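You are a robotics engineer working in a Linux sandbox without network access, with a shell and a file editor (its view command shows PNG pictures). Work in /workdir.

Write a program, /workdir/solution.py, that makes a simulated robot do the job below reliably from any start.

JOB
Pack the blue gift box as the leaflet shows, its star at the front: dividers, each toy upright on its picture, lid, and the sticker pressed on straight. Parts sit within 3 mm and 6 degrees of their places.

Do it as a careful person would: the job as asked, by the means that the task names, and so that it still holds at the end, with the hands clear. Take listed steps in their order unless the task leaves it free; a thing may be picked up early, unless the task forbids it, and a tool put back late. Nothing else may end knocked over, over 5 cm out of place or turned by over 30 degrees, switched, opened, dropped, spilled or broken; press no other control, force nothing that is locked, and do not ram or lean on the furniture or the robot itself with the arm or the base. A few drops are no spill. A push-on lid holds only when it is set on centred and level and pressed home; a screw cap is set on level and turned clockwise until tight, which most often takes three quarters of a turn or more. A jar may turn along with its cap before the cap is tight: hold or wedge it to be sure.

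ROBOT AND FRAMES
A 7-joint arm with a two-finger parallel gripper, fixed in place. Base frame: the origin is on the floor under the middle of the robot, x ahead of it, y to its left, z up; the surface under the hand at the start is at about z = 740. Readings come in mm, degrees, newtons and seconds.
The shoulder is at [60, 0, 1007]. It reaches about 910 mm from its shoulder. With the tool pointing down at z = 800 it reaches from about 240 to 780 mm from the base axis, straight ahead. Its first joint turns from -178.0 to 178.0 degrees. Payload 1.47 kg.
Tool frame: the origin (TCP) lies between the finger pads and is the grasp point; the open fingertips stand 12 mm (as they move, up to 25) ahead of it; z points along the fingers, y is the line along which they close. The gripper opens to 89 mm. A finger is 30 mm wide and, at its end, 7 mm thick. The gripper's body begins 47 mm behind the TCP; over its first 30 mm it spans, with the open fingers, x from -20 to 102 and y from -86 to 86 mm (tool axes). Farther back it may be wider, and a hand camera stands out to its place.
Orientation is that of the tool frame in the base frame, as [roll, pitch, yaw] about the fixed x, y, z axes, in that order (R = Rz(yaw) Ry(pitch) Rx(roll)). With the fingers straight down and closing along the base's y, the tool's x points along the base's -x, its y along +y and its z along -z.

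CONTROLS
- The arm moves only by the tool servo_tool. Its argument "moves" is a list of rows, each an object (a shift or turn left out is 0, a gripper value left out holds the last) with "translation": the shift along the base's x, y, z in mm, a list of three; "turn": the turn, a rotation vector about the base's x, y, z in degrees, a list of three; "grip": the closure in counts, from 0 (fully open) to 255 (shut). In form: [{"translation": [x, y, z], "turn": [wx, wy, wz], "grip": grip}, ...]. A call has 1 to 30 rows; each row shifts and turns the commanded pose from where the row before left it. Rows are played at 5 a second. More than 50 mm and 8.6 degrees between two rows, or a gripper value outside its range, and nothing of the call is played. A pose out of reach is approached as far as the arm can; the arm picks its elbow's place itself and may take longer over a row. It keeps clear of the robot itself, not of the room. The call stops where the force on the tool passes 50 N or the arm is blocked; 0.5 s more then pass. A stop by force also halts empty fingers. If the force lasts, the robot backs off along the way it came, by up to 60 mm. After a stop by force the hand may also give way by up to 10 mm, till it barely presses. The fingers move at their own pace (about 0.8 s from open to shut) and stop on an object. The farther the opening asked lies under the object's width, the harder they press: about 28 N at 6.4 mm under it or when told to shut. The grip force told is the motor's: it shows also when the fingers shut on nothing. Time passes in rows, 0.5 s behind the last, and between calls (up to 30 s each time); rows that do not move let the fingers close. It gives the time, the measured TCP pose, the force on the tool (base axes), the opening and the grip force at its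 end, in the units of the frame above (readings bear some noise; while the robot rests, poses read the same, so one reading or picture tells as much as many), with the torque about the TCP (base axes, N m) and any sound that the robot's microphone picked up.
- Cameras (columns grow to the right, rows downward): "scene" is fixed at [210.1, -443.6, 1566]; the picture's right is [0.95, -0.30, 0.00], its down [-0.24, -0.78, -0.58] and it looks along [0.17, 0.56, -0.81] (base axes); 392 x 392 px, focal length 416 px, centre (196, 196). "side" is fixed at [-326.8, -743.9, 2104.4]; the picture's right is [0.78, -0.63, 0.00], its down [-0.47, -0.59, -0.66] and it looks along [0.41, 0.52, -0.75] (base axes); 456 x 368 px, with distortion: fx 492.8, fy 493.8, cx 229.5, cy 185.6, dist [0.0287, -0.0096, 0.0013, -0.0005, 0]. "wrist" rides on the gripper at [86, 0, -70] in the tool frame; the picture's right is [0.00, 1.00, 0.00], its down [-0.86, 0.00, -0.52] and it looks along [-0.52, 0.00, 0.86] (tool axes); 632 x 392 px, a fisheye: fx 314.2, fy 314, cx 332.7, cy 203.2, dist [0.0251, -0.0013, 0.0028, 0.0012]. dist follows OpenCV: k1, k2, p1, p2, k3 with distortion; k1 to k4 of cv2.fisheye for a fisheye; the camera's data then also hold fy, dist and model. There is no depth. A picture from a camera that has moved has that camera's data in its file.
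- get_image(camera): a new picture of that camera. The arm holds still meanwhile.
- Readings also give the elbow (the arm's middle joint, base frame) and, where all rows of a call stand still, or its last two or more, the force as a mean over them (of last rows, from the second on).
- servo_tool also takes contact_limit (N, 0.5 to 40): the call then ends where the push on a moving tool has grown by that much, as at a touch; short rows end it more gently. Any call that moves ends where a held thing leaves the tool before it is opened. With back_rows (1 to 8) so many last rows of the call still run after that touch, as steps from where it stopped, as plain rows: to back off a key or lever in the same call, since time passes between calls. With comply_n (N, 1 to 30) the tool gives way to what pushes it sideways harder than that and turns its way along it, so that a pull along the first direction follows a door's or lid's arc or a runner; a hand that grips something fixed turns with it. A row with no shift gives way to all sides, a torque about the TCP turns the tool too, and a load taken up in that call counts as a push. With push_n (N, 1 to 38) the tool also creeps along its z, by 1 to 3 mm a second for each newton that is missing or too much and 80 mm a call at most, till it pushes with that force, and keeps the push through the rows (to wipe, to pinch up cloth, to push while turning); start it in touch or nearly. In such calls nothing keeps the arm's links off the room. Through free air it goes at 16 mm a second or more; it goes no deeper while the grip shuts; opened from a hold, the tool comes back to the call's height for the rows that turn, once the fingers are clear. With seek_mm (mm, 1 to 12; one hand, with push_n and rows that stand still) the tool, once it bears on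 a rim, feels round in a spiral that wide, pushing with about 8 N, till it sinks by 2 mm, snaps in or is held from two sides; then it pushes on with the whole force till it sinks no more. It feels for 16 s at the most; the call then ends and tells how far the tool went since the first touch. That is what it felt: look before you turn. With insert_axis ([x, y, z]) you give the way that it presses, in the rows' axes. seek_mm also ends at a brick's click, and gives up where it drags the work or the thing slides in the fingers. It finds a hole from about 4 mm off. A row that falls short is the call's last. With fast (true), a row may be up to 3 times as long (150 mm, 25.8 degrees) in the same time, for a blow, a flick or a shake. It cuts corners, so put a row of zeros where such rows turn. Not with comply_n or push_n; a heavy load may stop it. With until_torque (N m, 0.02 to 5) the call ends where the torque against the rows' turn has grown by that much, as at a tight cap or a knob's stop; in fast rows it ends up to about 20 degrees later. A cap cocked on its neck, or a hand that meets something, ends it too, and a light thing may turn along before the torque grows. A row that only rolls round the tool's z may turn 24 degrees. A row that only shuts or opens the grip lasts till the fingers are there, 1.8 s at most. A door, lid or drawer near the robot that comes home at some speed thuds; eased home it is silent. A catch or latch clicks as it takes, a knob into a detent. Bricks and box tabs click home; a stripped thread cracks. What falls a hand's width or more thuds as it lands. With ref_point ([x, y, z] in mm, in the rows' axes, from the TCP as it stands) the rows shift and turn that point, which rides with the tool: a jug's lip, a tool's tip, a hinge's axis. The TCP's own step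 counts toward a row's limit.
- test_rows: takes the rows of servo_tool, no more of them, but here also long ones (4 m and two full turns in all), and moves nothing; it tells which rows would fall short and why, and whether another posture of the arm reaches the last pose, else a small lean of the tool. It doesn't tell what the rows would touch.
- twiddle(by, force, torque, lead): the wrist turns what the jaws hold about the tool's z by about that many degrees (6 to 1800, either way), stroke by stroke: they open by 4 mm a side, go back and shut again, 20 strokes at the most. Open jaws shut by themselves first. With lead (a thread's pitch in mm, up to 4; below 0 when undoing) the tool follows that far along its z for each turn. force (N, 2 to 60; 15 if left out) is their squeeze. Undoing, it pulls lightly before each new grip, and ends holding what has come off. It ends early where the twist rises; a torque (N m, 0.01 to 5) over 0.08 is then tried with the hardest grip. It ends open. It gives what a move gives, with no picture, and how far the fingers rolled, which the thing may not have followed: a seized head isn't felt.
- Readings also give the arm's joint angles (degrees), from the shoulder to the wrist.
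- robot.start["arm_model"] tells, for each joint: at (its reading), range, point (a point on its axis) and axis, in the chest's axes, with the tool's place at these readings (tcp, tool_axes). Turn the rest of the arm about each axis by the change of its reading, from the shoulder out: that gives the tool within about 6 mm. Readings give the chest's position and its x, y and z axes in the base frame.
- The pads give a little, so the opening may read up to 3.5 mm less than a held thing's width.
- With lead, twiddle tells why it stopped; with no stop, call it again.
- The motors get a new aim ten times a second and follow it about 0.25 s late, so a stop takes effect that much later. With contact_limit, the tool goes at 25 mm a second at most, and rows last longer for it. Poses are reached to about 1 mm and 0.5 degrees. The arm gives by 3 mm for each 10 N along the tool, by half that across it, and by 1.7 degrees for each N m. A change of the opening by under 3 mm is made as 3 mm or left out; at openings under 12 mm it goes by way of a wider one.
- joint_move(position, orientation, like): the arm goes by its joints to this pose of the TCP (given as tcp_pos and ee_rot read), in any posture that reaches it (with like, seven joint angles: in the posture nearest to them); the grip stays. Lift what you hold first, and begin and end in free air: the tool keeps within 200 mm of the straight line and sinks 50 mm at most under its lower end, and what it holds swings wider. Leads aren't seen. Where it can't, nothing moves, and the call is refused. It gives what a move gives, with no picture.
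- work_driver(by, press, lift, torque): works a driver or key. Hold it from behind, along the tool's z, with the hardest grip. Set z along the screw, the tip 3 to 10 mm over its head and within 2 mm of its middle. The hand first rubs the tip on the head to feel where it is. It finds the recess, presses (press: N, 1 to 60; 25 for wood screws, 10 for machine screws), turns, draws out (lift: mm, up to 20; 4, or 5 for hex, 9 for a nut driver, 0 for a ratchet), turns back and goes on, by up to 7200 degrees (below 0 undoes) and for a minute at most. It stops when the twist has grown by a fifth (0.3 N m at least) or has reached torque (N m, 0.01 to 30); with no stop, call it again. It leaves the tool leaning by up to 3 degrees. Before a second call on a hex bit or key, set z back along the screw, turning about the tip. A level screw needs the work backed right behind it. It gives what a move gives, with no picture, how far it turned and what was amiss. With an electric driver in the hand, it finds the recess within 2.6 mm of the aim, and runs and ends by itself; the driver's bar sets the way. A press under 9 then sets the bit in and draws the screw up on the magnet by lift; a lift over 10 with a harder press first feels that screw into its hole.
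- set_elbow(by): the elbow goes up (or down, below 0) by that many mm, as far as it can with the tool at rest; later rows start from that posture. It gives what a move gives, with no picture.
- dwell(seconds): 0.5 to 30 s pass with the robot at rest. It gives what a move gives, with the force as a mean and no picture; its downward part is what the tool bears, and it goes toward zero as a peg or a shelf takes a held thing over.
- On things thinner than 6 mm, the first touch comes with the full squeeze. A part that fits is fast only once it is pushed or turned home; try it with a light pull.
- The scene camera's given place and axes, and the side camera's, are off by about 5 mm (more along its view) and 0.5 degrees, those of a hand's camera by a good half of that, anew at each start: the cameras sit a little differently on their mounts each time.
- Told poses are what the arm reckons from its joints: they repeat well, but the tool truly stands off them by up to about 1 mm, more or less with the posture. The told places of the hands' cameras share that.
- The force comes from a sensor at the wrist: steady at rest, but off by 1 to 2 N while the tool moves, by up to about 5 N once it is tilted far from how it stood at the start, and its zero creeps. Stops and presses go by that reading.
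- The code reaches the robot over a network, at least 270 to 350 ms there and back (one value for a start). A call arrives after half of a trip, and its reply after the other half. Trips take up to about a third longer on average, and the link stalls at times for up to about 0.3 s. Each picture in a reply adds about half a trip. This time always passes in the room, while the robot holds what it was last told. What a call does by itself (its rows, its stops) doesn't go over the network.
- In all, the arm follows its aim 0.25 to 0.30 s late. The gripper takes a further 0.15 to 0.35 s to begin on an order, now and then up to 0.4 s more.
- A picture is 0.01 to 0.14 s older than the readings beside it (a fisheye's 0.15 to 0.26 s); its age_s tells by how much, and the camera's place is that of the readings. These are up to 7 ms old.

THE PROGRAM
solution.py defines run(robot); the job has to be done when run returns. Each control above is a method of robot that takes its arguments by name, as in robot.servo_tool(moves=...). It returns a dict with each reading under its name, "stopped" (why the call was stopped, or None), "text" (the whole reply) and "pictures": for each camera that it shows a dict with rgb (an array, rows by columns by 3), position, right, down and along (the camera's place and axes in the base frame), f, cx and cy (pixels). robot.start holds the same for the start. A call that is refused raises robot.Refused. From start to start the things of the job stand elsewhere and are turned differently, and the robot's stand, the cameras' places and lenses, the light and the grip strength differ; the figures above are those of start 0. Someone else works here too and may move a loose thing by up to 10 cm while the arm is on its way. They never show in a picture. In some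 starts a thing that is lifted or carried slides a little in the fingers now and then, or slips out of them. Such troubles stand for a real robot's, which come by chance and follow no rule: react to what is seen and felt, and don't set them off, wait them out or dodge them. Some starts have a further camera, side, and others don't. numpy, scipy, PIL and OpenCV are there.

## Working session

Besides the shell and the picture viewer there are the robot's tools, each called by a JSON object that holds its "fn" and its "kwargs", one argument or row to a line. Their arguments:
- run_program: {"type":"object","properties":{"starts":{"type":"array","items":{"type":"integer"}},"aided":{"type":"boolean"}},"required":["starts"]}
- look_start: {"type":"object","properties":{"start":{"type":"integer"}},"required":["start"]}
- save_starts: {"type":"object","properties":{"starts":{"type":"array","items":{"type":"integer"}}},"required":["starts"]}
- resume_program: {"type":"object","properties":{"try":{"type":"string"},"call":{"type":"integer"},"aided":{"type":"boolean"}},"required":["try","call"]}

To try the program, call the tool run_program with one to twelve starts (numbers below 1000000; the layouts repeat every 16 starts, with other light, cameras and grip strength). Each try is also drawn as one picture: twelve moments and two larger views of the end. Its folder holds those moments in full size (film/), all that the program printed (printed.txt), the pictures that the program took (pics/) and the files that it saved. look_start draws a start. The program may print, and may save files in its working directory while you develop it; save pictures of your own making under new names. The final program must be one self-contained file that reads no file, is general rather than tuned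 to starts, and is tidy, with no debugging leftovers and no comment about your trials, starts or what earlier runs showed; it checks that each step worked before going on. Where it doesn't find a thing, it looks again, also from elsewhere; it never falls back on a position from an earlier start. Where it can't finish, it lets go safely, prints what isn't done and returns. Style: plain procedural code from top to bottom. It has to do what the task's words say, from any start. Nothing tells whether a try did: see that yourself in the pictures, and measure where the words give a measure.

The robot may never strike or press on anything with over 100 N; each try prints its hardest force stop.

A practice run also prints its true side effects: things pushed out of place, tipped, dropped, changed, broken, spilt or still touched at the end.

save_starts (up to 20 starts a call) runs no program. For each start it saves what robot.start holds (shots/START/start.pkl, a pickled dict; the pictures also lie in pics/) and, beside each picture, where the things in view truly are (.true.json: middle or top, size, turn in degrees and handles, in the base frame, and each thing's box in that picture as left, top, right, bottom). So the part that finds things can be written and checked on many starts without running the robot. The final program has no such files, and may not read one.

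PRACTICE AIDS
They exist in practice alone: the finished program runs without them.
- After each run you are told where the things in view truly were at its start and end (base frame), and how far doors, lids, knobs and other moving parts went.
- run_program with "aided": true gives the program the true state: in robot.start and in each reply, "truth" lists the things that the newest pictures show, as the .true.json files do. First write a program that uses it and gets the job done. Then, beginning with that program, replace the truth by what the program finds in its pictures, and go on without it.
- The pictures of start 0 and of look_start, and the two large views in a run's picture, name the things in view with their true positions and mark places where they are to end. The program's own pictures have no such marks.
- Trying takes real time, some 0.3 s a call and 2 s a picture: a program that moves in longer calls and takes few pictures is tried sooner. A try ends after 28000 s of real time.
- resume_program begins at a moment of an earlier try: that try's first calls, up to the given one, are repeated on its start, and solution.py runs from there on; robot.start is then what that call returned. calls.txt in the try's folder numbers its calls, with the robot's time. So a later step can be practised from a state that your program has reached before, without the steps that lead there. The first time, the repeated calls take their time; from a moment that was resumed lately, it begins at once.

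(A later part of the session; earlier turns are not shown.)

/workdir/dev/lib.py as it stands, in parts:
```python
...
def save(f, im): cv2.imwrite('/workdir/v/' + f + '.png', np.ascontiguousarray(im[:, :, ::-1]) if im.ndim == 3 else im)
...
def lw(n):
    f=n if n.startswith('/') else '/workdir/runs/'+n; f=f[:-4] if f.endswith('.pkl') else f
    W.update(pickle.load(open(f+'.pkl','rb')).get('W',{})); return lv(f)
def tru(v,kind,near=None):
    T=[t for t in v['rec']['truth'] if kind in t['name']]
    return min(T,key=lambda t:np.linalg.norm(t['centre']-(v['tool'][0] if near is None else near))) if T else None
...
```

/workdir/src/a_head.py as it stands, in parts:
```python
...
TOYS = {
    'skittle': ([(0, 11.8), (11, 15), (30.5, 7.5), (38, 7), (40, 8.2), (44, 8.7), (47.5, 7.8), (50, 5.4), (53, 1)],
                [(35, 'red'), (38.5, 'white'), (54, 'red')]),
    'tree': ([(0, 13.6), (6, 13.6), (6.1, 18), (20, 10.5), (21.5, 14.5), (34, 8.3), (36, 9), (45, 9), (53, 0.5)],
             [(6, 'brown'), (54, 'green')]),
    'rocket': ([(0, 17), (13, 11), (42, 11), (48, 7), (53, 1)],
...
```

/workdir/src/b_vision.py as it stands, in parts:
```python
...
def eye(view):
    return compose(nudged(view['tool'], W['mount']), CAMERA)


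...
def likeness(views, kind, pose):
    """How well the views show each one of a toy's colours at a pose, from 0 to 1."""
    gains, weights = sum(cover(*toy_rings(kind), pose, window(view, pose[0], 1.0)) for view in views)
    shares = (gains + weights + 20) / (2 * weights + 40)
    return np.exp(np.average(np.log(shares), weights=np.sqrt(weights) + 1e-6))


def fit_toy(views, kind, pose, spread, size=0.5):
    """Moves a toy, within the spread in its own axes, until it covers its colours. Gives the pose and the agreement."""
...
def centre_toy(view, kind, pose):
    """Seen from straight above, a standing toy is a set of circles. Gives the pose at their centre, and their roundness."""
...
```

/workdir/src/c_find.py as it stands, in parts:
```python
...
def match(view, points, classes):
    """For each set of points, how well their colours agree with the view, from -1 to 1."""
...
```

```bash
cd /workdir; cat src/e_steps.py
```

```text
# ---------------------------------------------------------------- finding things

def survey(robot, radius, side):
    """Pictures all round the front of the robot, looking along the arc to one side."""
    open_to(robot, 89)
    angles = sorted(range(-40, 111, 30), reverse=bool(bearing(ARM['pose'][0]) > 35))
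    return [look_from(robot, (polar(angle, radius, 315), pointing(angle + 90 * side, -10))) for angle in angles]


def views_about(robot, place, height):
    open_to(robot, 89)
    return [look_from(robot, overhead(place, height, offset, -8)) for offset in (90, 0, -90)]


def outlooks(robot, kind):
    """Ever wider sets of pictures: about the place where a thing was last seen, then of the whole table."""
    yield views_about(robot, W['seen'][kind][0], 320) if kind in W['seen'] else W['survey']
    for radius, side in ((430, -1), (560, 1)):
        W['survey'] = survey(robot, radius, side)
        yield W['survey']


def footprints(kind):
    """The ground that other things cover, where kind is not to be sought."""
    return [(pose, FOOTPRINTS[name]) for name, pose in W['seen'].items() if name in FOOTPRINTS and name != kind
            and not (name in DIVIDERS and within_box(pose[0]))]


def guesses(robot, kind):
    """Places to try for a thing: where it was last seen, then what more and more pictures show."""
    if kind in W['seen'] and kind not in W['fallen']:
        yield W['seen'][kind]
    elif kind in DIVIDERS and kind in W['home']:
        yield W['home'][kind]
    if kind in ('box', 'sticker'):
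        for views in outlooks(robot, kind):
            yield from [pose for pose, _ in seek(views, kind, footprints(kind))[:2]]
    else:
        yield recover(robot, kind)


def locate(robot, kind, stand, opening):
    """Finds a thing and ends with the hand at stand(pose) above it. Gives its pose as seen from there, and the view."""
    for pose in guesses(robot, kind):
        open_to(robot, opening)
        for _ in range(3):
            guess = pose
            view = look_from(robot, stand(guess))
            pose = refit([view], kind, guess, STANDING, 16)
            if pose is None:
                break
            if np.less_equal(apart(pose, guess), (6, 4)).all():
                W['fallen'].discard(kind)
                return pose, view
    raise Trouble(f'the {kind} was not found')


def study_table(robot):
    """Finds everything. The box is measured from all sides and felt, and with it the camera's mount."""
    W['survey'] = survey(robot, 430, -1)
    for box in guesses(robot, 'box'):
        views = [look_from(robot, overhead(box[0], *stand)) for stand in
                 ((260, -60, 0), (230, -90, -30), (260, -180, 0), (340, -180, 0), (330, -270, -30), (260, -300, 0))]
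        box, agreement, _ = fit_edges(views, box_edges, box, (15, 15, 5, 0, 0, 5, 4, 4, 4, 0.4, 0.4, 0.4), 16)
        W['mount'] = np.zeros(6)
        if agreement > 0.75:
            box = raised(box, press(robot, outward(box, (0, 0, 4)), heading(box[1][:, 0]), 4, 80))
            box, _, _ = fit_edges(views, box_edges, box, (15, 15, 0, 0, 0, 5, 4, 4, 4, 0.4, 0.4, 0.4), 16)
            W['table'] = box[0][2]
            W['seen']['box'], W['cells'] = read_floor(views + W['survey'], box)
            break
    require('box' in W['seen'], 'the box was not found')
    W['seen']['leaflet'] = nudged(scan(views + W['survey'], 'leaflet', 1)[0][0], 150 * np.eye(6)[1])
    for kind in ['lid', 'sticker', *TOYS, *DIVIDERS]:
        found = [(pose, score - max(np.linalg.norm(pose[0] - box[0]) - 500, 0) / 1000)
                 for pose, score in seek(W['survey'], kind, footprints(kind))]
        if found:
            W['seen'][kind] = W['home'][kind] = ranked(found)[0][0]


def front_kept(box):
    """A new pose of the box, with the front that is nearest to the last one."""
    return box[0], box[1] @ about_z(180 * (box[1][:, 0] @ W['seen']['box'][1][:, 0] < 0))


def keep_box(box):
    """Notes a new pose of the box. What is packed goes along."""
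    shift = compose(front_kept(box), inverse(W['seen']['box']))
    W['seen'].update({kind: compose(shift, pose) for kind, pose in W['seen'].items() if within_box(pose[0])})


def find_box(robot):
    keep_box(locate(robot, 'box', lambda box: overhead(box[0], 250, -180, 0), 89)[0])


def box_stayed(view):
    """Notes the box's pose in a view. True where it is about where it was."""
    last = W['seen']['box']
    box = refit([view], 'box', last, STANDING, 16)
    if box:
        keep_box(box)
    return bool(box) and apart(box, last)[0] < 5


def holds(robot, check, *arguments):
    """Makes a check by touch. Where it fails the box may have been moved, so that is found anew for a second one."""
    if check(robot, *arguments):
        return True
    find_box(robot)
    return check(robot, *arguments)


def in_box(x, y, z, yaw):
    """A place in the box's frame, turned by yaw or its opposite, whichever suits the arm."""
    box = W['seen']['box']
    front = heading(box[1][:, 0])
    return np.array([x, y, z], float), about_z(easy_yaw(outward(box, (x, y, z)), front + yaw) - front)


# ---------------------------------------------------------------- taking and placing

def from_above(place, grasp):
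    """For an upright thing at a place: its pose once the fingers have squared it, and the path to the grasp."""
    across = grasp[1][:, 1]
    along = unit(np.cross(across, UP))
    place = place - across * (across @ (place - grasp[0]))
    return (place, np.array([along, across, np.cross(along, across)]).T), [raised(grasp, 28), grasp]


def seize(robot, kind, pose, path, narrowest):
    """Goes along a path and grips the thing, which then has this pose."""
    opening = ARM['width']
    travel(robot, raised(path[0], 32))
    move(robot, path[0])
    if not follow(robot, path[1:], 5, contact_limit=6):
        require(apart(ARM['pose'], path[-1])[0] < 4.5, f'the fingers met something at the {kind}')
        lift(robot, 1.5)
    grip(robot, 0)
    require(narrowest < ARM['width'] < opening - 3, f'the fingers missed the {kind}')
    LOAD.update(kind=kind, narrowest=narrowest, source=ARM['aim'], held=compose(inverse(ARM['aim']), pose))


def take(robot, kind, pose, path, narrowest):
    seize(robot, kind, pose, path, narrowest)
    lift(robot, 30, 8)
    lift(robot, 52, 20)


def let_go(robot, wider):
    LOAD.clear()
    open_to(robot, ARM['width'] + wider)
    lift(robot, 28, 10)
    lift(robot, 50)


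def sink(robot, pose):
    """Lowers the tool to a pose and on until it bears. Gives how far above the pose it stopped."""
    if move(robot, raised(pose, 6), 3, contact_limit=5):
        move(robot, raised(pose, -6), 1.5, contact_limit=5)
    return ARM['pose'][0][2] - pose[0][2]


def free_hand(robot):
    """Sets a load down where it was taken, and leaves the hand above the things. It keeps the sticker."""
    if LOAD.get('kind') == 'sticker':
        lift(robot, 60, 5)
        return
    if LOAD:
        source = LOAD['source']
        lift(robot, max(source[0][2] + 75 - ARM['pose'][0][2], 0), 15)
        travel(robot, raised(source, 75))
        sink(robot, source)
    let_go(robot, 10)


def goal(place):
    """The tool pose that has the load at a place in the box's frame."""
    return compose(compose(W['seen']['box'], place), inverse(LOAD['held']))


def measure_load(view):
    """Corrects the pose of the load in the tool's frame."""
    if LOAD['kind'] not in TOYS:
        spread = (6, 2, 6, 4, 4, 3) if LOAD['kind'] == 'lid' else (6, 1, 0, 0, 0, 0)
        pose = refit([view], LOAD['kind'], compose(view['tool'], LOAD['held']), spread, 24)
        if pose:
            LOAD['held'] = compose(inverse(view['tool']), pose)


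def line_up(robot, place, hover):
    """Hovers above a place in the box's frame, and measures from there the load and, unless that hides it, the box."""
    for _ in range(4):
        before = goal(place)
        view = look_from(robot, raised(before, hover))
        measure_load(view)
        box = W['seen']['box'] if LOAD['kind'] == 'lid' else refit([view], 'box', W['seen']['box'], STANDING, 16)
        if box is None:
            find_box(robot)
        else:
            keep_box(box)
            if apart(goal(place), before)[0] < 12:
                return
    raise Trouble('the box would not stay in place')


def press(robot, place, yaw, force, hover):
    """Presses on a place with the shut fingertips, from a height and back. Gives how far above it they stopped."""
    pose = tips_at(place, pointing(easy_yaw(place, yaw)), 0)
    open_to(robot, 0)
    travel(robot, raised(pose, hover))
    if move(robot, raised(pose, 3), 5, contact_limit=force):
        move(robot, raised(pose, -4 - force * 0.35), 1, contact_limit=force)
    height = ARM['pose'][0][2] - pose[0][2]
    lift(robot, hover - height)
    return height


# ---------------------------------------------------------------- dividers

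def divider_grasp(pose):
    return tips_at(pose[0] - 13 * UP, pointing(easy_yaw(pose[0], heading(pose[1][:, 0])), -12), 3)


def slip_between_walls(robot, place):
    """Dips the divider's near end into the box, leads it to the wall and levels it. True where it is between the walls."""
    corner = np.array([-DIVIDERS[LOAD['kind']][0] / 2, 0, -36])

    def dipped(gap, height, slope):
        axes = turn([0, -slope, 0])
        return goal(compose(place, (corner + [gap, 0, height] - axes @ corner, axes)))

    move(robot, dipped(2.5, 66, 4))
    return follow(robot, [dipped(2.5, 50, 4), dipped(-0.7, 50, 4), dipped(-1.9, 50, 0)], 1.5, contact_limit=5)


def divider_seated(robot, kind, place):
    """Presses near both ends of a divider's place. True where its top edge is felt there."""
    top = compose(W['seen']['box'], place)
    spots = outward(top, grid((27 - DIVIDERS[kind][0] / 2, DIVIDERS[kind][0] / 2 - 27), (0,)))
    return max(abs(press(robot, spot, heading(top[1][:, 0]), 6, 45)) for spot in spots) < 3


def slide_down(robot, place):
    """Lowers the divider from between the walls into its guides. True where it went down."""
    for aside in (0, 0, 0.8, -0.8):
        view = look(robot)
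        measure_load(view)
        if not box_stayed(view):
            break
        aim = goal(nudged(place, np.array([0, aside, 0, 0, 0, 0])))
        move(robot, raised(aim, 43), 3, contact_limit=5)
        height = sink(robot, aim)
        if height < 7:
            return True
        lift(robot, 50 - height, 5)
    return False


def fit_divider(robot, kind):
    pose, _ = locate(robot, kind, lambda guess: raised(divider_grasp(guess), 90), 20)
    W['seen'][kind] = pose
    if abs(pose[0][2] - W['table'] - 41) < 0.5 and not within_box(pose[0]):
        W['home'][kind] = pose
    take(robot, kind, *from_above(pose[0], divider_grasp(pose)), 1.5)
    x, y, yaw = DIVIDERS[kind][2]
    place = in_box(x, y, 40, yaw)
    for _ in range(3):
        line_up(robot, place, 92)
        if slip_between_walls(robot, place) and slide_down(robot, place):
            W['seen'][kind] = compose(W['seen']['box'], place)
            let_go(robot, 10)
            require(holds(robot, divider_seated, kind, place), f'the {kind} is not down in its guides')
            return
        lift(robot, 40, 10)
    raise Trouble(f'the {kind} would not go in')


# ---------------------------------------------------------------- toys

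def find_toy(robot, kind):
    """Looks straight down on a toy. Gives the way from where it stands to its place in the box."""
    def stand(guess):
        return camera_at(guess[0], 210, pointing(heading(toy_grasp(kind, guess)[0][1][:, 1]) - 90, -15))

    pose, view = locate(robot, kind, stand, 60)
    if within_box(pose[0]) and not box_stayed(view):
        find_box(robot)
    W['seen'][kind] = pose
    return outward(W['seen']['box'], (*W['cells'][kind], 30)) - pose[0]


def toy_place(kind):
    """A toy's place in the box. The fingers close along a wall, and in a corner they lean away from the other."""
    x, y = W['cells'][kind]
    place = in_box(x, y, 30, 0 if 76 - abs(y) > 85 - abs(x) else 90)
    lean = np.clip(toy_width(kind, GRIP_HEIGHT.get(kind, 37.5), 52) / 2 - 10.5, 0, 5) if x and y else 0
    axes = turn([0, -np.sign(x) * lean, 0])
    return place[0] - 26 * UP + 26 * axes[:, 2], axes @ place[1]


def settle_toy(robot, kind):
    """Lets a toy go in its cell. Where it stands off its picture, takes it in the same way and moves it by that much."""
    for left in (2, 1, 0):
        release, box = ARM['aim'], W['seen']['box']
        W['seen'][kind] = compose(box, (np.array([*W['cells'][kind], 30]), np.eye(3)))
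        let_go(robot, 8)
        opening = ARM['width']
        way = find_toy(robot, kind)
        if not (left and 1.6 < np.linalg.norm(way) < 6 and apart(box, W['seen']['box'])[0] < 4):
            break
        open_to(robot, opening)
        seize(robot, kind, *from_above(W['seen'][kind][0], release), 6)
        lift(robot, 6, 3)
        sink(robot, (release[0] + way, release[1]))
    require(np.linalg.norm(way) < 2.3, f'the {kind} is not on its picture')


def pack_toy(robot, kind):
    if np.linalg.norm(find_toy(robot, kind)) < 2.3:
        return
    grasp, opening = toy_grasp(kind, W['seen'][kind])
    open_to(robot, opening)
    take(robot, kind, *from_above(W['seen'][kind][0], grasp), 6)
    place = toy_place(kind)
    for _ in range(2):
        line_up(robot, place, 85)
        move(robot, raised(goal(place), 62))
        height = sink(robot, goal(place))
        if height < 8:
            return settle_toy(robot, kind)
        lift(robot, 70 - height, 10)
    raise Trouble(f'the {kind} would not go in')


# ---------------------------------------------------------------- lid

def lid_grasp(pose):
    """The grasp across the bow's knot, leaning as far as the arm's reach needs."""
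    yaw = easy_yaw(pose[0], heading(pose[1][:, 0]))
    for pitch in range(0, -36, -5):
        grasp = tips_at(outward(pose, (0, 0, 25.5 + 15 * np.sin(np.radians(-pitch)))), pointing(yaw, pitch), 19)
        if stretch(raised(grasp, 30)) < 638:
            break
    return grasp


def lid_seated(robot):
    """Presses on the bow's knot, harder if need be. True where the lid is right down."""
    box = W['seen']['box']
    return any(abs(press(robot, outward(box, (0, 0, 83)), heading(box[1][:, 0]), force, 35)) < 1.5 for force in (20, 36))


def press_lid(robot):
    require(holds(robot, lid_seated), 'the lid is not right down')


def close_lid(robot):
    if 'lid' in W['fallen']:
        recover(robot, 'lid')
        for kind in W['cells']:
            persist(robot, pack_toy, kind)
    find_box(robot)
    pose, _ = locate(robot, 'lid', lambda guess: raised(lid_grasp(guess), 110), 36)
    W['seen']['lid'] = W['home']['lid'] = pose
    take(robot, 'lid', *from_above(pose[0], lid_grasp(pose)), 12)
    place = in_box(0, 0, 43, 0)
    for aside in ((0, 0), (0, 0), (1, 1), (-1, -1), (1, -1), (-1, 1)):
        line_up(robot, place, 60)
        aim = goal(nudged(place, np.array([*aside, 0, 0, 0, 0])))
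        move(robot, raised(aim, 30))
        height = sink(robot, aim)
        if height < 15:
            let_go(robot, 16)
            del W['seen']['lid']
            W['closed'] = True
            return
        lift(robot, 35 - height, 10)
    raise Trouble('the lid would not go on')


# ---------------------------------------------------------------- sticker

def pinch(frame, along, height, lean):
    """A tool pose with the fingertips over a frame's y axis, their faces across it, leaning to point along it."""
    return compose(frame, tips_at(np.array([0, along, height]), turn([lean, 0, 0]) @ pointing(W['flip']), 3))


def sticker_place(box):
    return compose(front_kept(box), (np.array([53, -47, 65.5]), np.eye(3)))


def over_feeder(sticker):
    """A stand above the sticker, with the hand that way round in which its last joint suits the feeder and the lid."""
    def strain(flip):
        at_feeder, at_lid = (abs(roll((pose[0], pose[1] @ pointing(flip))))
                             for pose in (sticker, sticker_place(W['seen']['box'])))
        return max(at_feeder, at_lid - 30)

    W['flip'] = min((0, 180), key=strain)
    return pinch(sticker, -10, 85, 0)


def peel_sticker(robot):
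    """Scoops the overhanging end up on one finger, pinches it and peels the sticker off its feeder."""
    sticker, _ = locate(robot, 'sticker', over_feeder, 32)
    W['seen']['sticker'] = sticker
    open_to(robot, 18)
    move(robot, pinch(sticker, -38, 40, 42))
    require(move(robot, pinch(sticker, -38, -2, 42), 5, contact_limit=8), 'the hand met something at the feeder')
    follow(robot, [pinch(sticker, -15.6, -2, 42), pinch(sticker, -13, 4, 42)], 2)
    grip(robot, 0)
    move(robot, pinch(sticker, -21, 36, 42), 3)
    follow(robot, [pinch(sticker, -21, 96, 42), pinch(sticker, -21, 110, 10)], 10)
    require(refit([look(robot)], 'sticker', sticker, STANDING, 8) is None, 'the sticker stayed on its feeder')
    LOAD.update(kind='sticker', narrowest=-1, held=(42 * UP, np.eye(3)))


def rolling_out(frame):
    """Tool poses that lay the hanging sticker down while its free edge stays in place."""
    slopes = np.radians([(80, 80), (65, 70), (45, 58), (20, 41), (0, 28), (0, -5)])
    return [pinch(frame, 26.6 - 18.7 * np.cos(pair).sum(), 8.5 + 18.7 * np.sin(pair).sum(), 10) for pair in slopes]


def roll_out(robot):
    """Rolls the sticker out on the lid, anew where it lies off its place. Gives the frame in which it was laid."""
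    seat = np.zeros(3), np.eye(3)
    for _ in range(4):
        keep_box(locate(robot, 'box', lambda box: raised(rolling_out(sticker_place(box))[0], 35), 0)[0])
        frame = compose(sticker_place(W['seen']['box']), seat)
        path = rolling_out(frame)
        if not box_stayed(look_from(robot, raised(path[0], 6))):
            continue
        follow(robot, path, 2, contact_limit=3)
        view = look(robot)
        if box_stayed(view):
            laid = refit([view], 'free end', sticker_place(W['seen']['box']), (5, 5, 0, 0, 0, 1), 10)
            if not laid or apart(laid, sticker_place(W['seen']['box']))[0] < 2.8:
                return frame
            seat = compose(inverse(laid), frame)
        follow(robot, path[-2::-1] + [raised(path[0], 10)], 1)
    raise Trouble('the sticker would not lie on its place')


def lay_sticker(robot):
    """Puts the sticker on the lid. One finger holds it down while the other comes off its glue."""
    if not LOAD:
        peel_sticker(robot)
    frame = roll_out(robot)
    LOAD.clear()
    grip(robot, 18)
    follow(robot, [pinch(frame, -15, 3, 0), pinch(frame, -16, -8, 0)], 1.5, contact_limit=8)
    let_go(robot, 22)


def find_sticker(robot):
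    """Looks down on the closed box. Gives the sticker's pose."""
    box, view = locate(robot, 'box', lambda guess: overhead(sticker_place(guess)[0], 220, -180, -15), 89)
    keep_box(box)
    sticker = refit([view], 'sticker', sticker_place(box), STANDING, 16)
    require(sticker, 'the sticker is not on the lid')
    return sticker


def press_sticker(robot):
    """Presses the sticker on all over, and tries the lid once more."""
    before = find_sticker(robot)
    for spot in outward(before, grid((-7, 7), (20, 7, -7, -20))):
        require(abs(press(robot, spot, heading(before[1][:, 0]), 12, 25)) < 3, 'the sticker was not felt')
    press_lid(robot)
    after = find_sticker(robot)
    require(apart(before, after)[0] < 12, 'the box moved under the fingers')
    return np.less(apart(after, sticker_place(W['seen']['box'])), (3, 6)).all()
```

```bash
cd /workdir; cat src/f_mend.py src/f_main.py; echo ------; cat dev/dbg.py dev/drop.py dev/x4.py dev/x5.py dev/ed.py dev/show.sh dev/pp.py dev/lib.py
```

```text
# ---------------------------------------------------------------- putting right what has fallen

def search(robot, kind):
    """Finds a toy, a divider or the lid, however it lies."""
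    leaflet = [(W['seen']['leaflet'], FOOTPRINTS['leaflet'])]
    for views in outlooks(robot, kind):
        places = [pose[0] for pose, _ in scan(views, kind, 6 if kind in TOYS else 2, leaflet)]
        places += [W['seen'][kind][0]] if kind in W['seen'] else []
        for guess, score in ranked(any_pose(views, kind, place) for place in places)[:3]:
            if score > 0.25 and np.linalg.norm(guess[0] - SHOULDER) < 820:
                pose, score = any_pose(views_about(robot, guess[0], 240), kind, guess[0])
                if score > 0.45:
                    return pose
    raise Trouble(f'the {kind} was not found')


def set_down(robot, tool, wider, margin=8):
    """Carries the load to a tool pose, lowers it until it bears and opens the fingers."""
    kind = LOAD['kind']
    travel(robot, raised(tool, 85))
    move(robot, raised(tool, 60))
    require(sink(robot, tool) < margin, f'the {kind} met something as it was set down')
    W['seen'][kind] = compose(tool, LOAD['held'])
    LOAD.clear()
    grip(robot, ARM['width'] + wider)


def put_back(robot):
    """Returns the load to where it stood at first."""
    home = W['home'][LOAD['kind']]
    around = obstacles(LOAD['kind'], home[0])
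    tools = [compose(turned(home, yaw * UP), inverse(LOAD['held'])) for yaw in (0, 180)]
    set_down(robot, min(tools, key=lambda tool: awkwardness(tool, 0, around[around[:, 2] > home[0][2] + 5])), 12)
    let_go(robot, 0)


def toy_rest(kind):
    """The tool pose that stands the held toy on a free spot, or else lays it there so that the next hold can."""
    held, opening = LOAD['held'], ARM['width'] + 16
    slopes = {pitch: tilt(compose((UP, pointing(0, pitch)), held)) for pitch in range(PITCHES[0], PITCHES[1] + 1)}
    stands = min(slopes.values()) < 12
    pitch = min(slopes, key=lambda pitch: abs(slopes[pitch] - 90 * (not stands)) + abs(pitch) / 20)
    homes = np.array([pose[0] for name, pose in W['home'].items() if name in TOYS])
    options = []
    for spot in np.unique((homes[:, None] + homes).reshape(-1, 3) / 2, axis=0):
        around = obstacles(kind, spot)
        crowding = max(60 - np.linalg.norm((around[0] - spot)[:2]), 0) ** 2 / 3
        for yaw in range(0, 360, 30):
            toy = spot, pointing(yaw, pitch) @ held[1]
            tool = compose(raised(toy, W['table'] - toy_foot(kind, toy)), inverse(held))
            tool = kept_above(tool, opening, W['table'])
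            cost = awkwardness(tool, opening, around) + crowding + np.linalg.norm(spot - np.median(homes, 0)) / 5
            if not stands:
                cost += min(awkwardness(tips_at(spot - 16 * UP, pointing(heading(toy[1][:, 2]) + side, lean), 30), 40, around)
                            for side, lean in ((0, -45), (180, 45)))
            options.append((tool, -cost))
    return ranked(options)[0][0]


def right_toy(robot, kind, pose):
    """Takes a toy one step toward standing. True where it stands."""
    floor = W['table'] + 4 * within_box(pose[0])
    pose = (pose[0], np.eye(3)) if tilt(pose) < 10 else pose
    gap = toy_foot(kind, pose) - floor
    W['seen'][kind] = pose = raised(pose, -gap * (gap < 5))
    if tilt(pose) > 0:
        hold = best_hold(toy_holds(kind, pose), obstacles(kind, pose[0]))
        require(hold, f'the {kind} lies where the hand cannot take it')
        path, opening, pose, _ = hold
        open_to(robot, opening)
        take(robot, kind, pose, path, 6)
        set_down(robot, toy_rest(kind), 16)
        let_go(robot, 0)
    return tilt(pose) == 0


def rake(robot, divider):
    """Drags a leaning divider away from what it leans on, so that it falls flat."""
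    low, high = sorted(outward(divider, [(0, 0, 0), (0, 0, -36)]), key=lambda point: point[2])
    away = unit((low - high) * [1, 1, 0])
    tool = tips_at(high + 19 * away, pointing(easy_yaw(high, heading(away))), 0)
    open_to(robot, 0)
    travel(robot, raised(tool, 90))
    move(robot, raised(tool, low[2] - high[2]), 3, contact_limit=3)
    move(robot, (ARM['aim'][0] + 30 * away, tool[1]), 1.5, push_n=3)
    lift(robot, 90)


def lay_on_rim(robot, kind):
    """Lays the held divider across a corner of the box's rim, where a finger can get under its inner edge."""
    by_faces = ARM['width'] < 10
    held = other_edge(LOAD['held']) if by_faces else LOAD['held']
    around = obstacles(kind, W['seen']['box'][0])
    options = []
    for x, y, face in product((-1, 1), repeat=3):
        inside = unit(np.array([-x, -y, 0.0]))
        rest = compose(W['seen']['box'], ([85 * x, 76 * y, 63.5] + 66 * inside,
                                          np.array([np.cross(face * UP, inside), face * UP, inside]).T))
        scoops = [scoop(rest, 0, -45 * face, side, 0) for side in (0, 180)]
        (_, entry, shut), risen = scoops[0]
        tool = compose(risen if by_faces else rest, inverse(held))
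        cost = awkwardness(raised(tool, 20), 26, around) + min(awkwardness(path[1], 26, around) for path, _ in scoops)
        options.append(((tool, entry[0] - shut[0], risen[1][:, 2]), -cost - 1e6 * (tilt(tool) < 110)))
    tool, down, out = ranked(options)[0][0]
    set_down(robot, tool, 23 if by_faces else 10, 25)
    if by_faces:
        follow(robot, [(tool[0] + down, tool[1]), (tool[0] + down + 35 * out, tool[1])], 3, contact_limit=8)
    let_go(robot, 0)


def right_divider(robot, kind, pose):
    """Takes a divider one step toward standing in its rack. True where it stands."""
    if tilt(pose) < 8 and abs(pose[1][2, 0]) < 0.03:
        height = pose[0][2] - W['table']
        W['seen'][kind] = upright(*pose[0][:2], 41 if abs(height - 41) < 3 else height, heading(pose[1][:, 0]))
        return True
    hold = best_hold(divider_holds(pose), obstacles(kind, pose[0]))
    if not hold or hold[3] < -2:
        rake(robot, pose)
        return False
    path, opening, pose, _ = hold
    open_to(robot, opening)
    take(robot, kind, pose, path, 1.5)
    if ARM['width'] < 10 and LOAD['held'][1][2, 2] < 0:
        put_back(robot)
        return True
    lay_on_rim(robot, kind)
    return False


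def right_lid(robot, kind, pose):
    """Sets the lid back on the table, unless it lies there."""
    if tilt(pose) < 3 and pose[0][2] < W['table'] + 4:
        W['seen'][kind] = upright(*pose[0][:2], 0, heading(pose[1][:, 0]))
        return True
    require(tilt(pose) < 50, 'the lid lies where the hand cannot take it')
    on_lid = compose(inverse(W['home'][kind]), lid_grasp(W['home'][kind]))
    grasp = min((compose(turned(pose, yaw * UP), on_lid) for yaw in (0, 180)), key=lambda tool: abs(roll(tool)))
    open_to(robot, 40)
    take(robot, kind, pose, [backed(grasp, 28), grasp], 12)
    put_back(robot)
    return True


def recover(robot, kind):
    """Finds a thing that no longer stands where it stood, and works on it until it stands. Gives its pose."""
    step = right_toy if kind in TOYS else right_divider if kind in DIVIDERS else right_lid
    W['fallen'].add(kind)
    if kind != 'lid':
        find_box(robot)
    for _ in range(6):
        W['seen'][kind] = search(robot, kind)
        if step(robot, kind, W['seen'][kind]):
            W['fallen'].remove(kind)
            return W['seen'][kind]
    raise Trouble(f'the {kind} could not be put right')


# ---------------------------------------------------------------- the job

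def persist(robot, step, *arguments):
    """Does a step. Where it goes wrong, frees the hand and tries again."""
    for left in range(5, -1, -1):
        try:
            return step(robot, *arguments)
        except Trouble:
            try:
                free_hand(robot)
            except Trouble:
                let_go(robot, 10)
            if not left:
                raise


def run(robot):
    note(robot.start)
    to_do = ['dividers', 'toys', 'lid', 'sticker']
    try:
        persist(robot, study_table)
        for kind in DIVIDERS:
            persist(robot, fit_divider, kind)
        to_do.remove('dividers')
        # The second round finds any toy that was pushed off its picture in the meantime.
        for kind in 2 * list(W['cells']):
            persist(robot, pack_toy, kind)
        to_do.remove('toys')
        persist(robot, close_lid)
        persist(robot, press_lid)
        to_do.remove('lid')
        persist(robot, lay_sticker)
        require(persist(robot, press_sticker), 'the sticker is not straight on its place')
        print('The gift box is packed.')
    except Trouble as trouble:
        print(f'Not done: {", ".join(to_do)}, because {trouble}.')
------


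# ======== practice wrapper
import pickle, sys, time
np.set_printoptions(precision=1, suppress=True, linewidth=200)
_LOG = open('log.txt', 'w'); _N = {'pic': 0, 'call': 0, 'truth': [], 'all': {}}
def _log(*a): print(*a, file=_LOG, flush=True)
def _p(pose): return None if pose is None else f"{pose[0]} {Rotation.from_matrix(pose[1]).as_euler('xyz', degrees=True)}"
def _chain():
    f = sys._getframe(2); o = []
    while f and f.f_code.co_name not in ('run', '_run'):
        if f.f_code.co_name[0] not in '<_' and f.f_code.co_name not in ('follow', 'g', 'look', 'look_from', 'persist'): o.append(f.f_code.co_name)
        f = f.f_back
    return '<'.join(o[:3])
def _nm(k): return ('long' if DIVIDERS[k][0] > 160 else 'short') + ' divider' if k in DIVIDERS else k.replace('free end', 'sticker')
def _held():
    T = [t for t in _N['truth'] if LOAD and _nm(LOAD['kind']) in t['name']]
    if not T: return ''
    t = min(T, key=lambda t: np.linalg.norm(t['centre'] - outward(ARM['pose'], (0, 0, 30))))
    return f"HELD {t['name']} {inward(ARM['pose'], t['centre'])} tilt {t['tilt']} w {ARM['width']}"
class _Spy:
    def __init__(s, r): s.r = r; s.start = r.start; s.Refused = r.Refused
    def __getattr__(s, n):
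        def call(**k):
            _N['call'] += 1
            try: r = getattr(s.r, n)(**k)
            except s.r.Refused as e:
                _N['call'] -= 1; _log('  REFUSED', n, str(e)[:160], k if n == 'joint_move' else ''); raise
            if n == 'get_image':
                name = f"p{_N['pic']:03d}"; _N['pic'] += 1; _N['truth'] = r.get('truth', [])
                pickle.dump(dict(r, p=ARM['pose'][0], R=ARM['pose'][1], width=ARM['width'], W={k: v for k, v in W.items() if k != 'survey'}, LOAD=dict(LOAD), call=_N['call']), open(name + '.pkl', 'wb'))
                _log(f"#{_N['call']} {name}", _chain(), _held())
            else:
                snd = [l for l in r['text'].split('\n') if 'sound' in l or 'heard' in l]
                _log(f" #{_N['call']} {r['time_s']:.0f}s", _chain(), r['tcp_pos'], 'F', r['contact_force'], 'w', r['width'], 'q', [int(a) for a in r['joint angles']], *(['STOP', r['stopped'][15:50]] if r['stopped'] else []), *snd)
                if snd or (r['stopped'] and 'contact_limit' not in k): print('!', _N['call'], _chain(), LOAD.get('kind'), round(r['tcp_pos'][2]), (r['stopped'] or '')[15:45], *snd)
            return r
        return call
def _wrap(name, fmt):
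    if name not in globals(): return
    f = globals()[name]
    def g(*a, **k):
        r = f(*a, **k); _log('   ', name, fmt(r, *a)); return r
    globals()[name] = g
def _tr(kind, pose):
    t = [t for t in _N['truth'] if _nm(kind) in t['name']]
    if not t or pose is None: return ''
    t = min(t, key=lambda t: np.linalg.norm(t['centre'] - pose[0])); return f"TRUE {t['centre']} {t['yaw']} tilt {t['tilt']}"
def _rel(kind):
    b = [t for t in _N['truth'] if 'gift box' in t['name']]; t = [t for t in _N['truth'] if kind in t['name']]
    if not b or not t: return None
    box = W['seen']['box']
    return box[1].T @ (np.array(t[0]['centre']) - b[0]['centre'])
_wrap('refit', lambda r, v, kind, pose, *a: f"{kind} {_p(r)} d {None if r is None else inward(pose, r[0])} q {_N.get('q', 0):.2f} {_tr(kind, r or pose)}")
_wrap('measure_load', lambda r, v: f"{LOAD['kind']} {_p(LOAD['held'])}")
_wrap('seek', lambda r, v, kind, *a: f"{kind} {[(p[0][:2].round().tolist(), round(float(q), 2)) for p, q in r[:3]]}")
_wrap('study_table', lambda r, *a: f"{W['mount']} {_p(W['seen']['box'])} {list(W['cells'])}")
_wrap('find_toy', lambda r, robot, kind: f"{kind} {(r := np.linalg.norm(r)):.1f} " + (f"ERR {inward(W['seen']['box'], W['seen'][kind][0])[:2] - W['cells'][kind]} true {None if _rel(kind) is None else _rel(kind)[:2] - W['cells'][kind]}" if r < 30 else ''))
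for _n in ('sink', 'press'): _wrap(_n, lambda r, *a: f'{r:.1f}')
for _n in ('slip_between_walls', 'divider_seated', 'lid_seated'): _wrap(_n, lambda r, *a: r)
for _n in ('fit_edges', 'fit_toy'):
    def _g(*a, _f=globals()[_n], **k):
        r = _f(*a, **k); _N['q'] = r[1]; return r
    globals()[_n] = _g
def _sticker(r, *a):
    t = [t for t in _N['truth'] if 'sticker' in t['name']]; b = [t for t in _N['truth'] if 'lid' in t['name']]; R = W['seen']['box'][1]
    if t and b: print('sticker true', (R.T @ (np.array(t[0]['centre']) - b[0]['centre']) - [53, -47, 0])[:2], int(wrap(t[0]['yaw'] - heading(R[:, 0])).round()), t[0]['foot_top_z'], 'lid', b[0]['foot_top_z'], 'flip', W['flip'], 'lays', _N.get('lays'))
_wrap('press_sticker', _sticker)
def _rf(v, kind, pose, *a, _f=refit):
    r = _f(v, kind, pose, *a)
    if kind == 'free end' or kind == 'sticker' and W['closed'] and within_box(pose[0]): _N.setdefault('lays', []).append(r and inward(pose, r[0])[:2].round(1).tolist())
    return r
refit = _rf
def _toys(robot, _f=close_lid):
    if 'said' not in _N:
        _N['said'] = 1; print('toys', ' '.join(f"{k[:4]} {v}" for k, v in _N['all'].items()), 'table', round(W['table'], 1))
    return _f(robot)
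close_lid = _toys
def _ft(robot, kind, _f=find_toy):
    r = _f(robot, kind); e = _rel(kind)
    if 1.6 < np.linalg.norm(r) < 8: print('A', kind, f"{np.linalg.norm(r):.1f}/{np.nan if e is None else np.linalg.norm(e[:2] - W['cells'][kind]):.1f}")
    _N['all'][kind] = f"{np.linalg.norm(r):.1f}/{np.nan if e is None else np.linalg.norm(e[:2] - W['cells'][kind]):.1f}"
    return r
find_toy = _ft
def _se(robot, kind, _f=search):
    P = _f(robot, kind); c = outward(P, (0, 0, -18 if kind in DIVIDERS else 22 if kind == 'lid' else 0))
    t = min([t for t in _N['truth'] if _nm(kind) in t['name']], key=lambda t: np.linalg.norm(t['centre'] - c), default=None)
    print('S', _N['call'], kind, 'box' * int(within_box(c)), f"z{c[2] - W['table']:.0f} t{tilt(P):.0f}", t and f"e{np.linalg.norm(t['centre'] - c):.0f} t{t['tilt']}")
    return P
search = _se
def _bh(holds, around, _f=best_hold):
    h = _f(holds, around)
    if h: print(f" H c{h[3]:.0f} o{h[1]:.0f} lean{180 - tilt(h[0][1]):.0f} z{compose(inverse(h[0][1]), h[2])[1][2, 2]:.1f}")
    return h
best_hold = _bh
_wrap('any_pose', lambda r, v, kind, place: f"{kind} {place} -> {_p(r[0])} {r[1]:.2f}")
def _init(s, text):
    Exception.__init__(s, text); print('T', _N['call'], text); _log('TROUBLE', text)
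Trouble.__init__ = _init
_run = run
def run(robot):
    t = time.process_time()
    try: _run(_Spy(robot))
    except Trouble as e: print("GAVE UP", e)
    except SystemExit: pass
    finally: print('cpu', round(time.process_time() - t), 'pics', _N['pic'])


# ======== practice: forced drops
_DONE = set()
def carry(robot, pose, _f=carry):
    kind = LOAD['kind']
    if 'rng' not in globals(): globals()['rng'] = np.random.default_rng(int(robot.start['pictures']['wrist']['rgb'].sum()))
    if kind in _DONE or kind not in DROP or kind in W['fallen'] or kind == 'sticker': return _f(robot, pose)
    _DONE.add(kind)
    if rng.uniform() > CHANCE: return _f(robot, pose)
    start = ARM['aim']; part = rng.uniform(0.05, 1.0) ** 0.8
    spin = bearing(pose[0]) - bearing(start[0]) - roll(pose) + roll(start)
    rel = Rotation.from_matrix(about_z(-spin) @ pose[1] @ start[1].T).as_rotvec(degrees=True)
    mid = start[0] + part * (pose[0] - start[0]), turn(np.append(rng.normal(0, 8 if kind in TOYS else 2, 2), 0)) @ about_z(spin * part) @ turn(rel * part) @ start[1]
    d = unit(pose[0] - start[0]) * 20
    _f(robot, (mid[0] - 3 * d, mid[1]))
    robot.servo_tool(moves=[{'translation': d.tolist(), 'grip': 60}] * 5)
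    note(robot.servo_tool(moves=[{'grip': 255}]))
DROP = list(TOYS); CHANCE = 0.6
def close_lid(robot): raise SystemExit
DROP = list(DIVIDERS); CHANCE = 1.0
def pack_toy(robot, kind): raise SystemExit
import glob
def sub(a, b, files='/workdir/src/*.py'):
    hits=[f for f in sorted(glob.glob(files)) for _ in range(open(f).read().count(a))]
    if len(hits)!=1: print('!! FAILED', len(hits), repr(a[:70])); return
    s=open(hits[0]).read(); open(hits[0],'w').write(s.replace(a,b))
def redef(name, text):
    """replace a top-level function (text '' removes it)"""
    import re
    for f in sorted(glob.glob('/workdir/src/*.py')):
        s=open(f).read(); m=re.search(r'^def %s\(.*?(?=^\S|\Z)'%name, s.replace('\ndef %s('%name,'\ndef %s('%name), re.S|re.M)
        i=s.find('\ndef %s('%name)
        if i<0: continue
        m=re.search(r'\n\n\n(?=\S)', s[i+1:]); j=i+1+m.start() if m else len(s.rstrip('\n'))
        s=s[:i+1]+text.strip('\n')+s[j:] if text else s[:i-2]+s[j:]
        open(f,'w').write(s); return
    print('!! NO DEF', name)
show () 
{ 
    grep -n "" runs/$1/log.txt | sed -E 's/ q \[[^]]*\]//; s/ +/ /g; s/\[ /[/g' | awk -v a="#$2 " -v n=$3 'index($0,a)&&!f{f=1} f&&n-->0' | cut -c1-${4:-165};
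    echo
}
from lib import *
# usage: pp.py run call [call...]: the first picture at or after each call
run=sys.argv[1]; L=[(int(l[1:].split()[0]),p) for p,l in piclog(run)]; O=[]
for c in sys.argv[2:]:
    c,p=[x for x in L if x[0]>=int(c)][0]; im=pickle.load(open(f'/workdir/runs/{run}/{p}.pkl','rb'))['pictures']['wrist']['rgb'].copy(); cv2.putText(im,f'{c} {p}',(5,20),0,.6,(255,255,0),2); O.append(im)
mont(O,2 if len(O)<5 else 3,1 if len(O)<5 else 0.7)
import glob,pickle,time,sys
for f in ('a_head','b_vision','c_find','c_loose'):
    try: exec(compile(open(f'/workdir/src/{f}.py').read(),f,'exec'))
    except FileNotFoundError: pass
np.set_printoptions(precision=2, suppress=True, linewidth=200)
RUNS=sorted(glob.glob('/workdir/runs/01[12]_start*'))
def things(d):
    T={}
    for f in [d+'/start.pkl']+sorted(glob.glob(d+'/sv*.pkl')+glob.glob(d+'/cal*.pkl')):
        for t in pickle.load(open(f,'rb'))['truth']: T[(t['name'],tuple(t['centre']))]=t
    o={}
    for (n,c),t in T.items(): o.setdefault(n.replace('wooden ',''),[]).append(np.r_[c,t['yaw']])
    return o
def lv(f):
    r=pickle.load(open(f if f.endswith('pkl') else f+'.pkl','rb'))
    v=make_view(r['pictures']['wrist'],r['width']); v['raw']=r['pictures']['wrist']['rgb']; v['rec']=r
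    return v
def save(f, im): cv2.imwrite('/workdir/v/' + f + '.png', np.ascontiguousarray(im[:, :, ::-1]) if im.ndim == 3 else im)
PAL=np.array([(190,160,110),(255,255,255),(40,40,40),(40,70,200),(250,220,0),(220,20,20),(20,170,40),(0,170,170),(130,40,170),(255,130,200),(255,130,0),(120,70,30),(150,150,150),(230,230,170)],float)
def paint(v): return np.clip(np.tensordot(v['class']*v['free'],PAL[:len(v['class'])],(0,0)),0,255).astype(np.uint8)
def mont(O,nc,sc=1,name='t'):
    O=list(O)
    while len(O)%nc: O.append(O[0]*0)
    save(name,cv2.resize(np.vstack([np.hstack(O[i:i+nc]) for i in range(0,len(O),nc)]),None,fx=sc,fy=sc,interpolation=cv2.INTER_CUBIC if sc>1 else cv2.INTER_AREA))

def lw(n):
    f=n if n.startswith('/') else '/workdir/runs/'+n; f=f[:-4] if f.endswith('.pkl') else f
    W.update(pickle.load(open(f+'.pkl','rb')).get('W',{})); return lv(f)
def tru(v,kind,near=None):
    T=[t for t in v['rec']['truth'] if kind in t['name']]
    return min(T,key=lambda t:np.linalg.norm(t['centre']-(v['tool'][0] if near is None else near))) if T else None
def piclog(run):
    import re
    return [(m.group(1),l) for l in open(f'/workdir/runs/{run}/log.txt') if (m:=re.match(r'#\d+ (p\d+)',l))]
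def draw_toy(im,v,kind,pose,sc=1,off=(0,0),col=(0,255,0)):
    for r in toy_rings(kind)[0]: cv2.polylines(im,[np.int32(((project(v,outward(pose,r))-off+.5)*sc)*16)],True,col,1,cv2.LINE_AA,4)

def drops(prefix):
    import re
    o=[]
    for d in sorted(glob.glob(f'/workdir/runs/{prefix}_start*')):
        for l in open(d+'/printed.txt'):
            m=re.match(r'DROP (.*?) [\d.]+ pics (\d+) from \[(.*?)\] to \[(.*?)\].* tilt (\d+) yaw (\S+)',l)
            if m: o.append(dict(run=d.split('/')[-1],kind=m[1],pic=int(m[2]),near=np.array(m[3].split(),float),at=np.array(m[4].split(','),float),tilt=int(m[5]),yaw=float(m[6])))
    return o
def dviews(d): return [lw(f"{d['run']}/p{d['pic']+k:03d}") for k in range(6)]
```

```bash
cd /workdir; ls runs | tail -8; source dev/show.sh; grep -n "p056" runs/035_start217/log.txt; grep -n "TROUBLE\|refit tree" runs/035_start217/log.txt | head -20 | cut -c1-220; cd dev; python3 - <<'E'
from lib import *
v=lw('035_start217/p056')
save('t',cv2.resize(v['raw'],None,fx=2,fy=2,interpolation=cv2.INTER_CUBIC))
E
```

```text
033_start212
033_start213
033_start214
033_start215
033_start216
034_start0
035_start217
035_start218
475:#357 p056 locate<find_toy<pack_toy 
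256:TROUBLE the rocket slipped out of the fingers
425:    refit tree [405.3 -72.7 766.1] [0. 0. 0.] d [0.8 1.3 0. ] q 0.96 TRUE [405.0, -73.0, 766.0] -84.0 tilt 0
437:TROUBLE the tree slipped out of the fingers
476:    refit tree None d None q 0.20 TRUE [507.0, 102.0, 770.0] -77.0 tilt 0
477:TROUBLE the tree was not found
484:    refit tree None d None q 0.21 TRUE [507.0, 102.0, 770.0] -77.0 tilt 0
522:    refit tree None d None q 0.20 TRUE [507.0, 102.0, 770.0] -77.0 tilt 0
523:TROUBLE the tree was not found
530:    refit tree None d None q 0.22 TRUE [507.0, 102.0, 770.0] -77.0 tilt 0
568:    refit tree None d None q 0.25 TRUE [507.0, 102.0, 770.0] -77.0 tilt 0
569:TROUBLE the tree was not found
576:    refit tree None d None q 0.19 TRUE [507.0, 102.0, 770.0] -77.0 tilt 0
614:    refit tree None d None q 0.21 TRUE [507.0, 102.0, 770.0] -77.0 tilt 0
615:TROUBLE the tree was not found
622:    refit tree None d None q 0.20 TRUE [507.0, 102.0, 770.0] -77.0 tilt 0
660:    refit tree None d None q 0.20 TRUE [507.0, 102.0, 770.0] -77.0 tilt 0
661:TROUBLE the tree was not found
```

View /workdir/v/t.png

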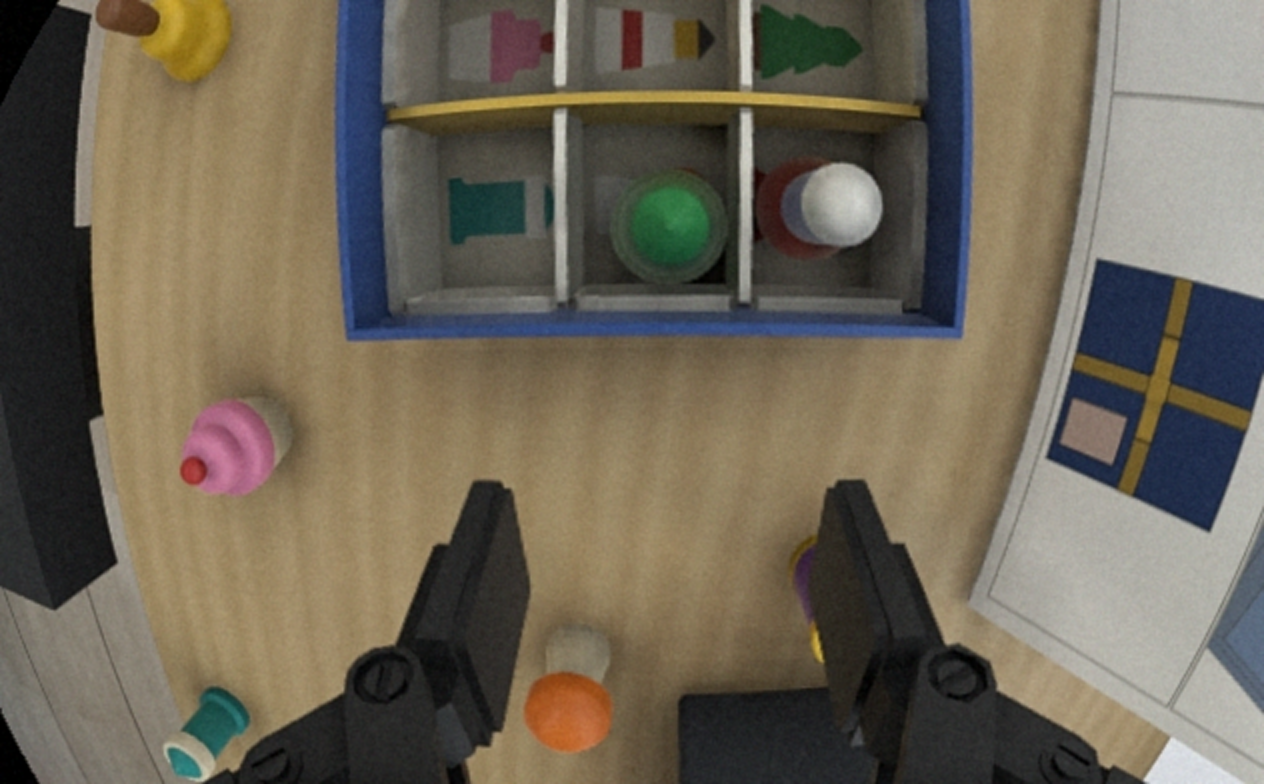

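```bash
cd /workdir/dev; cat > t23.py <<'E'
from lib import *
import re
# all find_toy pictures: roundness + agreement at true toy; and for empty cells
out={}
for d in sorted(glob.glob('/workdir/runs/03[0-9]_start*'))+sorted(glob.glob('/workdir/runs/02[5-9]_start*')):
    run=d.split('/')[-1]
    try: L=open(d+'/log.txt').read().split('\n')
    except: continue
    for i,l in enumerate(L):
        m=re.match(r'#\d+ (p\d+) locate<find_toy',l)
        if not m: continue
        m2=re.match(r'\s+refit (\w+) ',L[i+1])
        if not m2 or m2[1] not in TOYS: continue
        kind=m2[1]; v=lw(f'{run}/{m[1]}'); t=tru(v,kind)
        if t is None or t['tilt']>3: continue
        cam=eye(v)[0]
        if np.linalg.norm(cam[:2]-t['centre'][:2])>8: continue
        inb=t['centre'][2]>768 or (kind=='drum' and t['centre'][2]>765)
        if not inb: continue
        pose=(np.array([cam[0],cam[1],770.]),np.eye(3))
        r,ag=fit_toy([v],kind,pose,(15,15,0,0,0,0)); p,ro=centre_toy(v,kind,pose)
        out.setdefault(kind,[]).append((ro,ag,likeness([v],kind,p),np.linalg.norm(p[0][:2]-t['centre'][:2]),run,m[1]))
for k,o in out.items():
    a=np.array([x[:4] for x in o]); print(k,len(o),'round',np.percentile(a[:,0],[0,10,50]),'agree',np.percentile(a[:,1],[0,10,50]),'like',np.percentile(a[:,2],[0,10,50]),'err',np.percentile(a[:,3],[50,100]), min(o)[4:])
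E
time python3 t23.py
```

```text
rocket 11 round [0.78 0.83 0.87] agree [-0.03 -0.02 -0.  ] like [0.34 0.36 0.39] err [0.95 1.36] ('031_start205', 'p030')
tree 20 round [0.16 0.18 0.52] agree [0.2  0.2  0.29] like [0.35 0.35 0.63] err [ 1.05 14.14] ('035_start217', 'p074')
skittle 11 round [0.52 0.54 0.59] agree [0.22 0.22 0.33] like [0.55 0.57 0.59] err [0.57 1.15] ('031_start201', 'p044')
toadstool 9 round [0.6  0.61 0.79] agree [0.94 0.95 0.96] like [0.95 0.95 0.96] err [0.91 1.56] ('025_start2', 'p039')
lighthouse 9 round [0.78 0.78 0.82] agree [0.59 0.62 0.63] like [0.56 0.57 0.58] err [0.79 1.25] ('031_start205', 'p048')
bell 9 round [0.6  0.63 0.67] agree [0.46 0.49 0.52] like [0.73 0.73 0.75] err [0.78 1.13] ('031_start203', 'p058')
tower 9 round [0.91 0.93 0.94] agree [0.86 0.87 0.89] like [0.84 0.86 0.87] err [0.72 1.52] ('025_start2', 'p051')
cupcake 8 round [0.77 0.79 0.83] agree [0.67 0.69 0.72] like [0.81 0.81 0.83] err [0.52 1.22] ('031_start205', 'p058')
drum 13 round [0.87 0.89 0.9 ] agree [0.86 0.86 0.87] like [0.85 0.85 0.86] err [0.63 1.08] ('031_start205', 'p068')
real	0m42.052s
user	0m40.645s
sys	0m0.757s
```

```bash
cd /workdir/dev; cat >> t23.py <<'E'
for x in out['tree']+out['skittle']: print(np.round(x[:4],2),x[4:])
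E
python3 t23.py | tail -31; python3 - <<'E'
from lib import *
v=lw('035_start217/p056'); cam=eye(v)[0]; print(cam, tru(v,'tree'))
pose=(np.array([cam[0],cam[1],770.]),np.eye(3))
print(centre_toy(v,'tree',pose), fit_toy([v],'tree',pose,(15,15,0,0,0,0)))
E
```

```text
[0.65 0.4  0.69 0.17] ('031_start200', 'p035')
[0.57 0.39 0.67 0.27] ('031_start201', 'p041')
[0.58 0.34 0.66 0.68] ('031_start201', 'p064')
[0.68 0.42 0.69 0.85] ('031_start202', 'p031')
[0.63 0.41 0.69 1.1 ] ('031_start203', 'p031')
[0.65 0.46 0.71 1.01] ('031_start203', 'p054')
[0.51 0.47 0.72 0.39] ('031_start205', 'p033')
[0.53 0.45 0.71 0.09] ('031_start205', 'p034')
[0.54 0.44 0.7  0.33] ('031_start205', 'p036')
[ 0.18  0.2   0.36 13.17] ('035_start217', 'p056')
[ 0.19  0.21  0.36 13.13] ('035_start217', 'p057')
[ 0.19  0.2   0.35 14.14] ('035_start217', 'p065')
[ 0.19  0.22  0.36 13.48] ('035_start217', 'p066')
[ 0.16  0.25  0.39 12.11] ('035_start217', 'p074')
[ 0.19  0.2   0.35 13.16] ('035_start217', 'p075')
[ 0.2   0.21  0.35 13.25] ('035_start217', 'p083')
[ 0.16  0.2   0.36 13.35] ('035_start217', 'p084')
[ 0.18  0.2   0.35 12.91] ('035_start217', 'p092')
[0.68 0.3  0.64 0.6 ] ('025_start0', 'p031')
[0.69 0.28 0.63 0.36] ('025_start2', 'p033')
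[0.57 0.26 0.57 0.3 ] ('031_start200', 'p038')
[0.59 0.22 0.57 0.42] ('031_start200', 'p039')
[0.59 0.22 0.57 0.57] ('031_start200', 'p041')
[0.52 0.35 0.6  0.81] ('031_start201', 'p044')
[0.54 0.33 0.59 1.15] ('031_start201', 'p065')
[0.61 0.42 0.61 0.45] ('031_start202', 'p034')
[0.58 0.4  0.62 0.78] ('031_start203', 'p034')
[0.62 0.39 0.61 1.08] ('031_start203', 'p055')
[0.56 0.41 0.63 0.19] ('031_start205', 'p039')
[0.59 0.33 0.58 0.76] ('025_start0', 'p034')
[0.6  0.26 0.55 0.51] ('025_start2', 'p036')
[506.68 103.13 949.84] {'name': 'wooden tree', 'centre': [507.0, 102.0, 770.0], 'size': [36.0, 36.0, 53.0], 'yaw': -77.0, 'tilt': 0, 'foot_top_z': [744.0, 797.0]}
((array([517.78,  94.43, 770.  ]), array([[1., 0., 0.],
       [0., 1., 0.],
       [0., 0., 1.]])), np.float32(0.18385437)) ((array([507.18, 103.13, 770.  ]), array([[1., 0., 0.],
       [0., 1., 0.],
       [0., 0., 1.]])), np.float64(0.20112536674404913))
```

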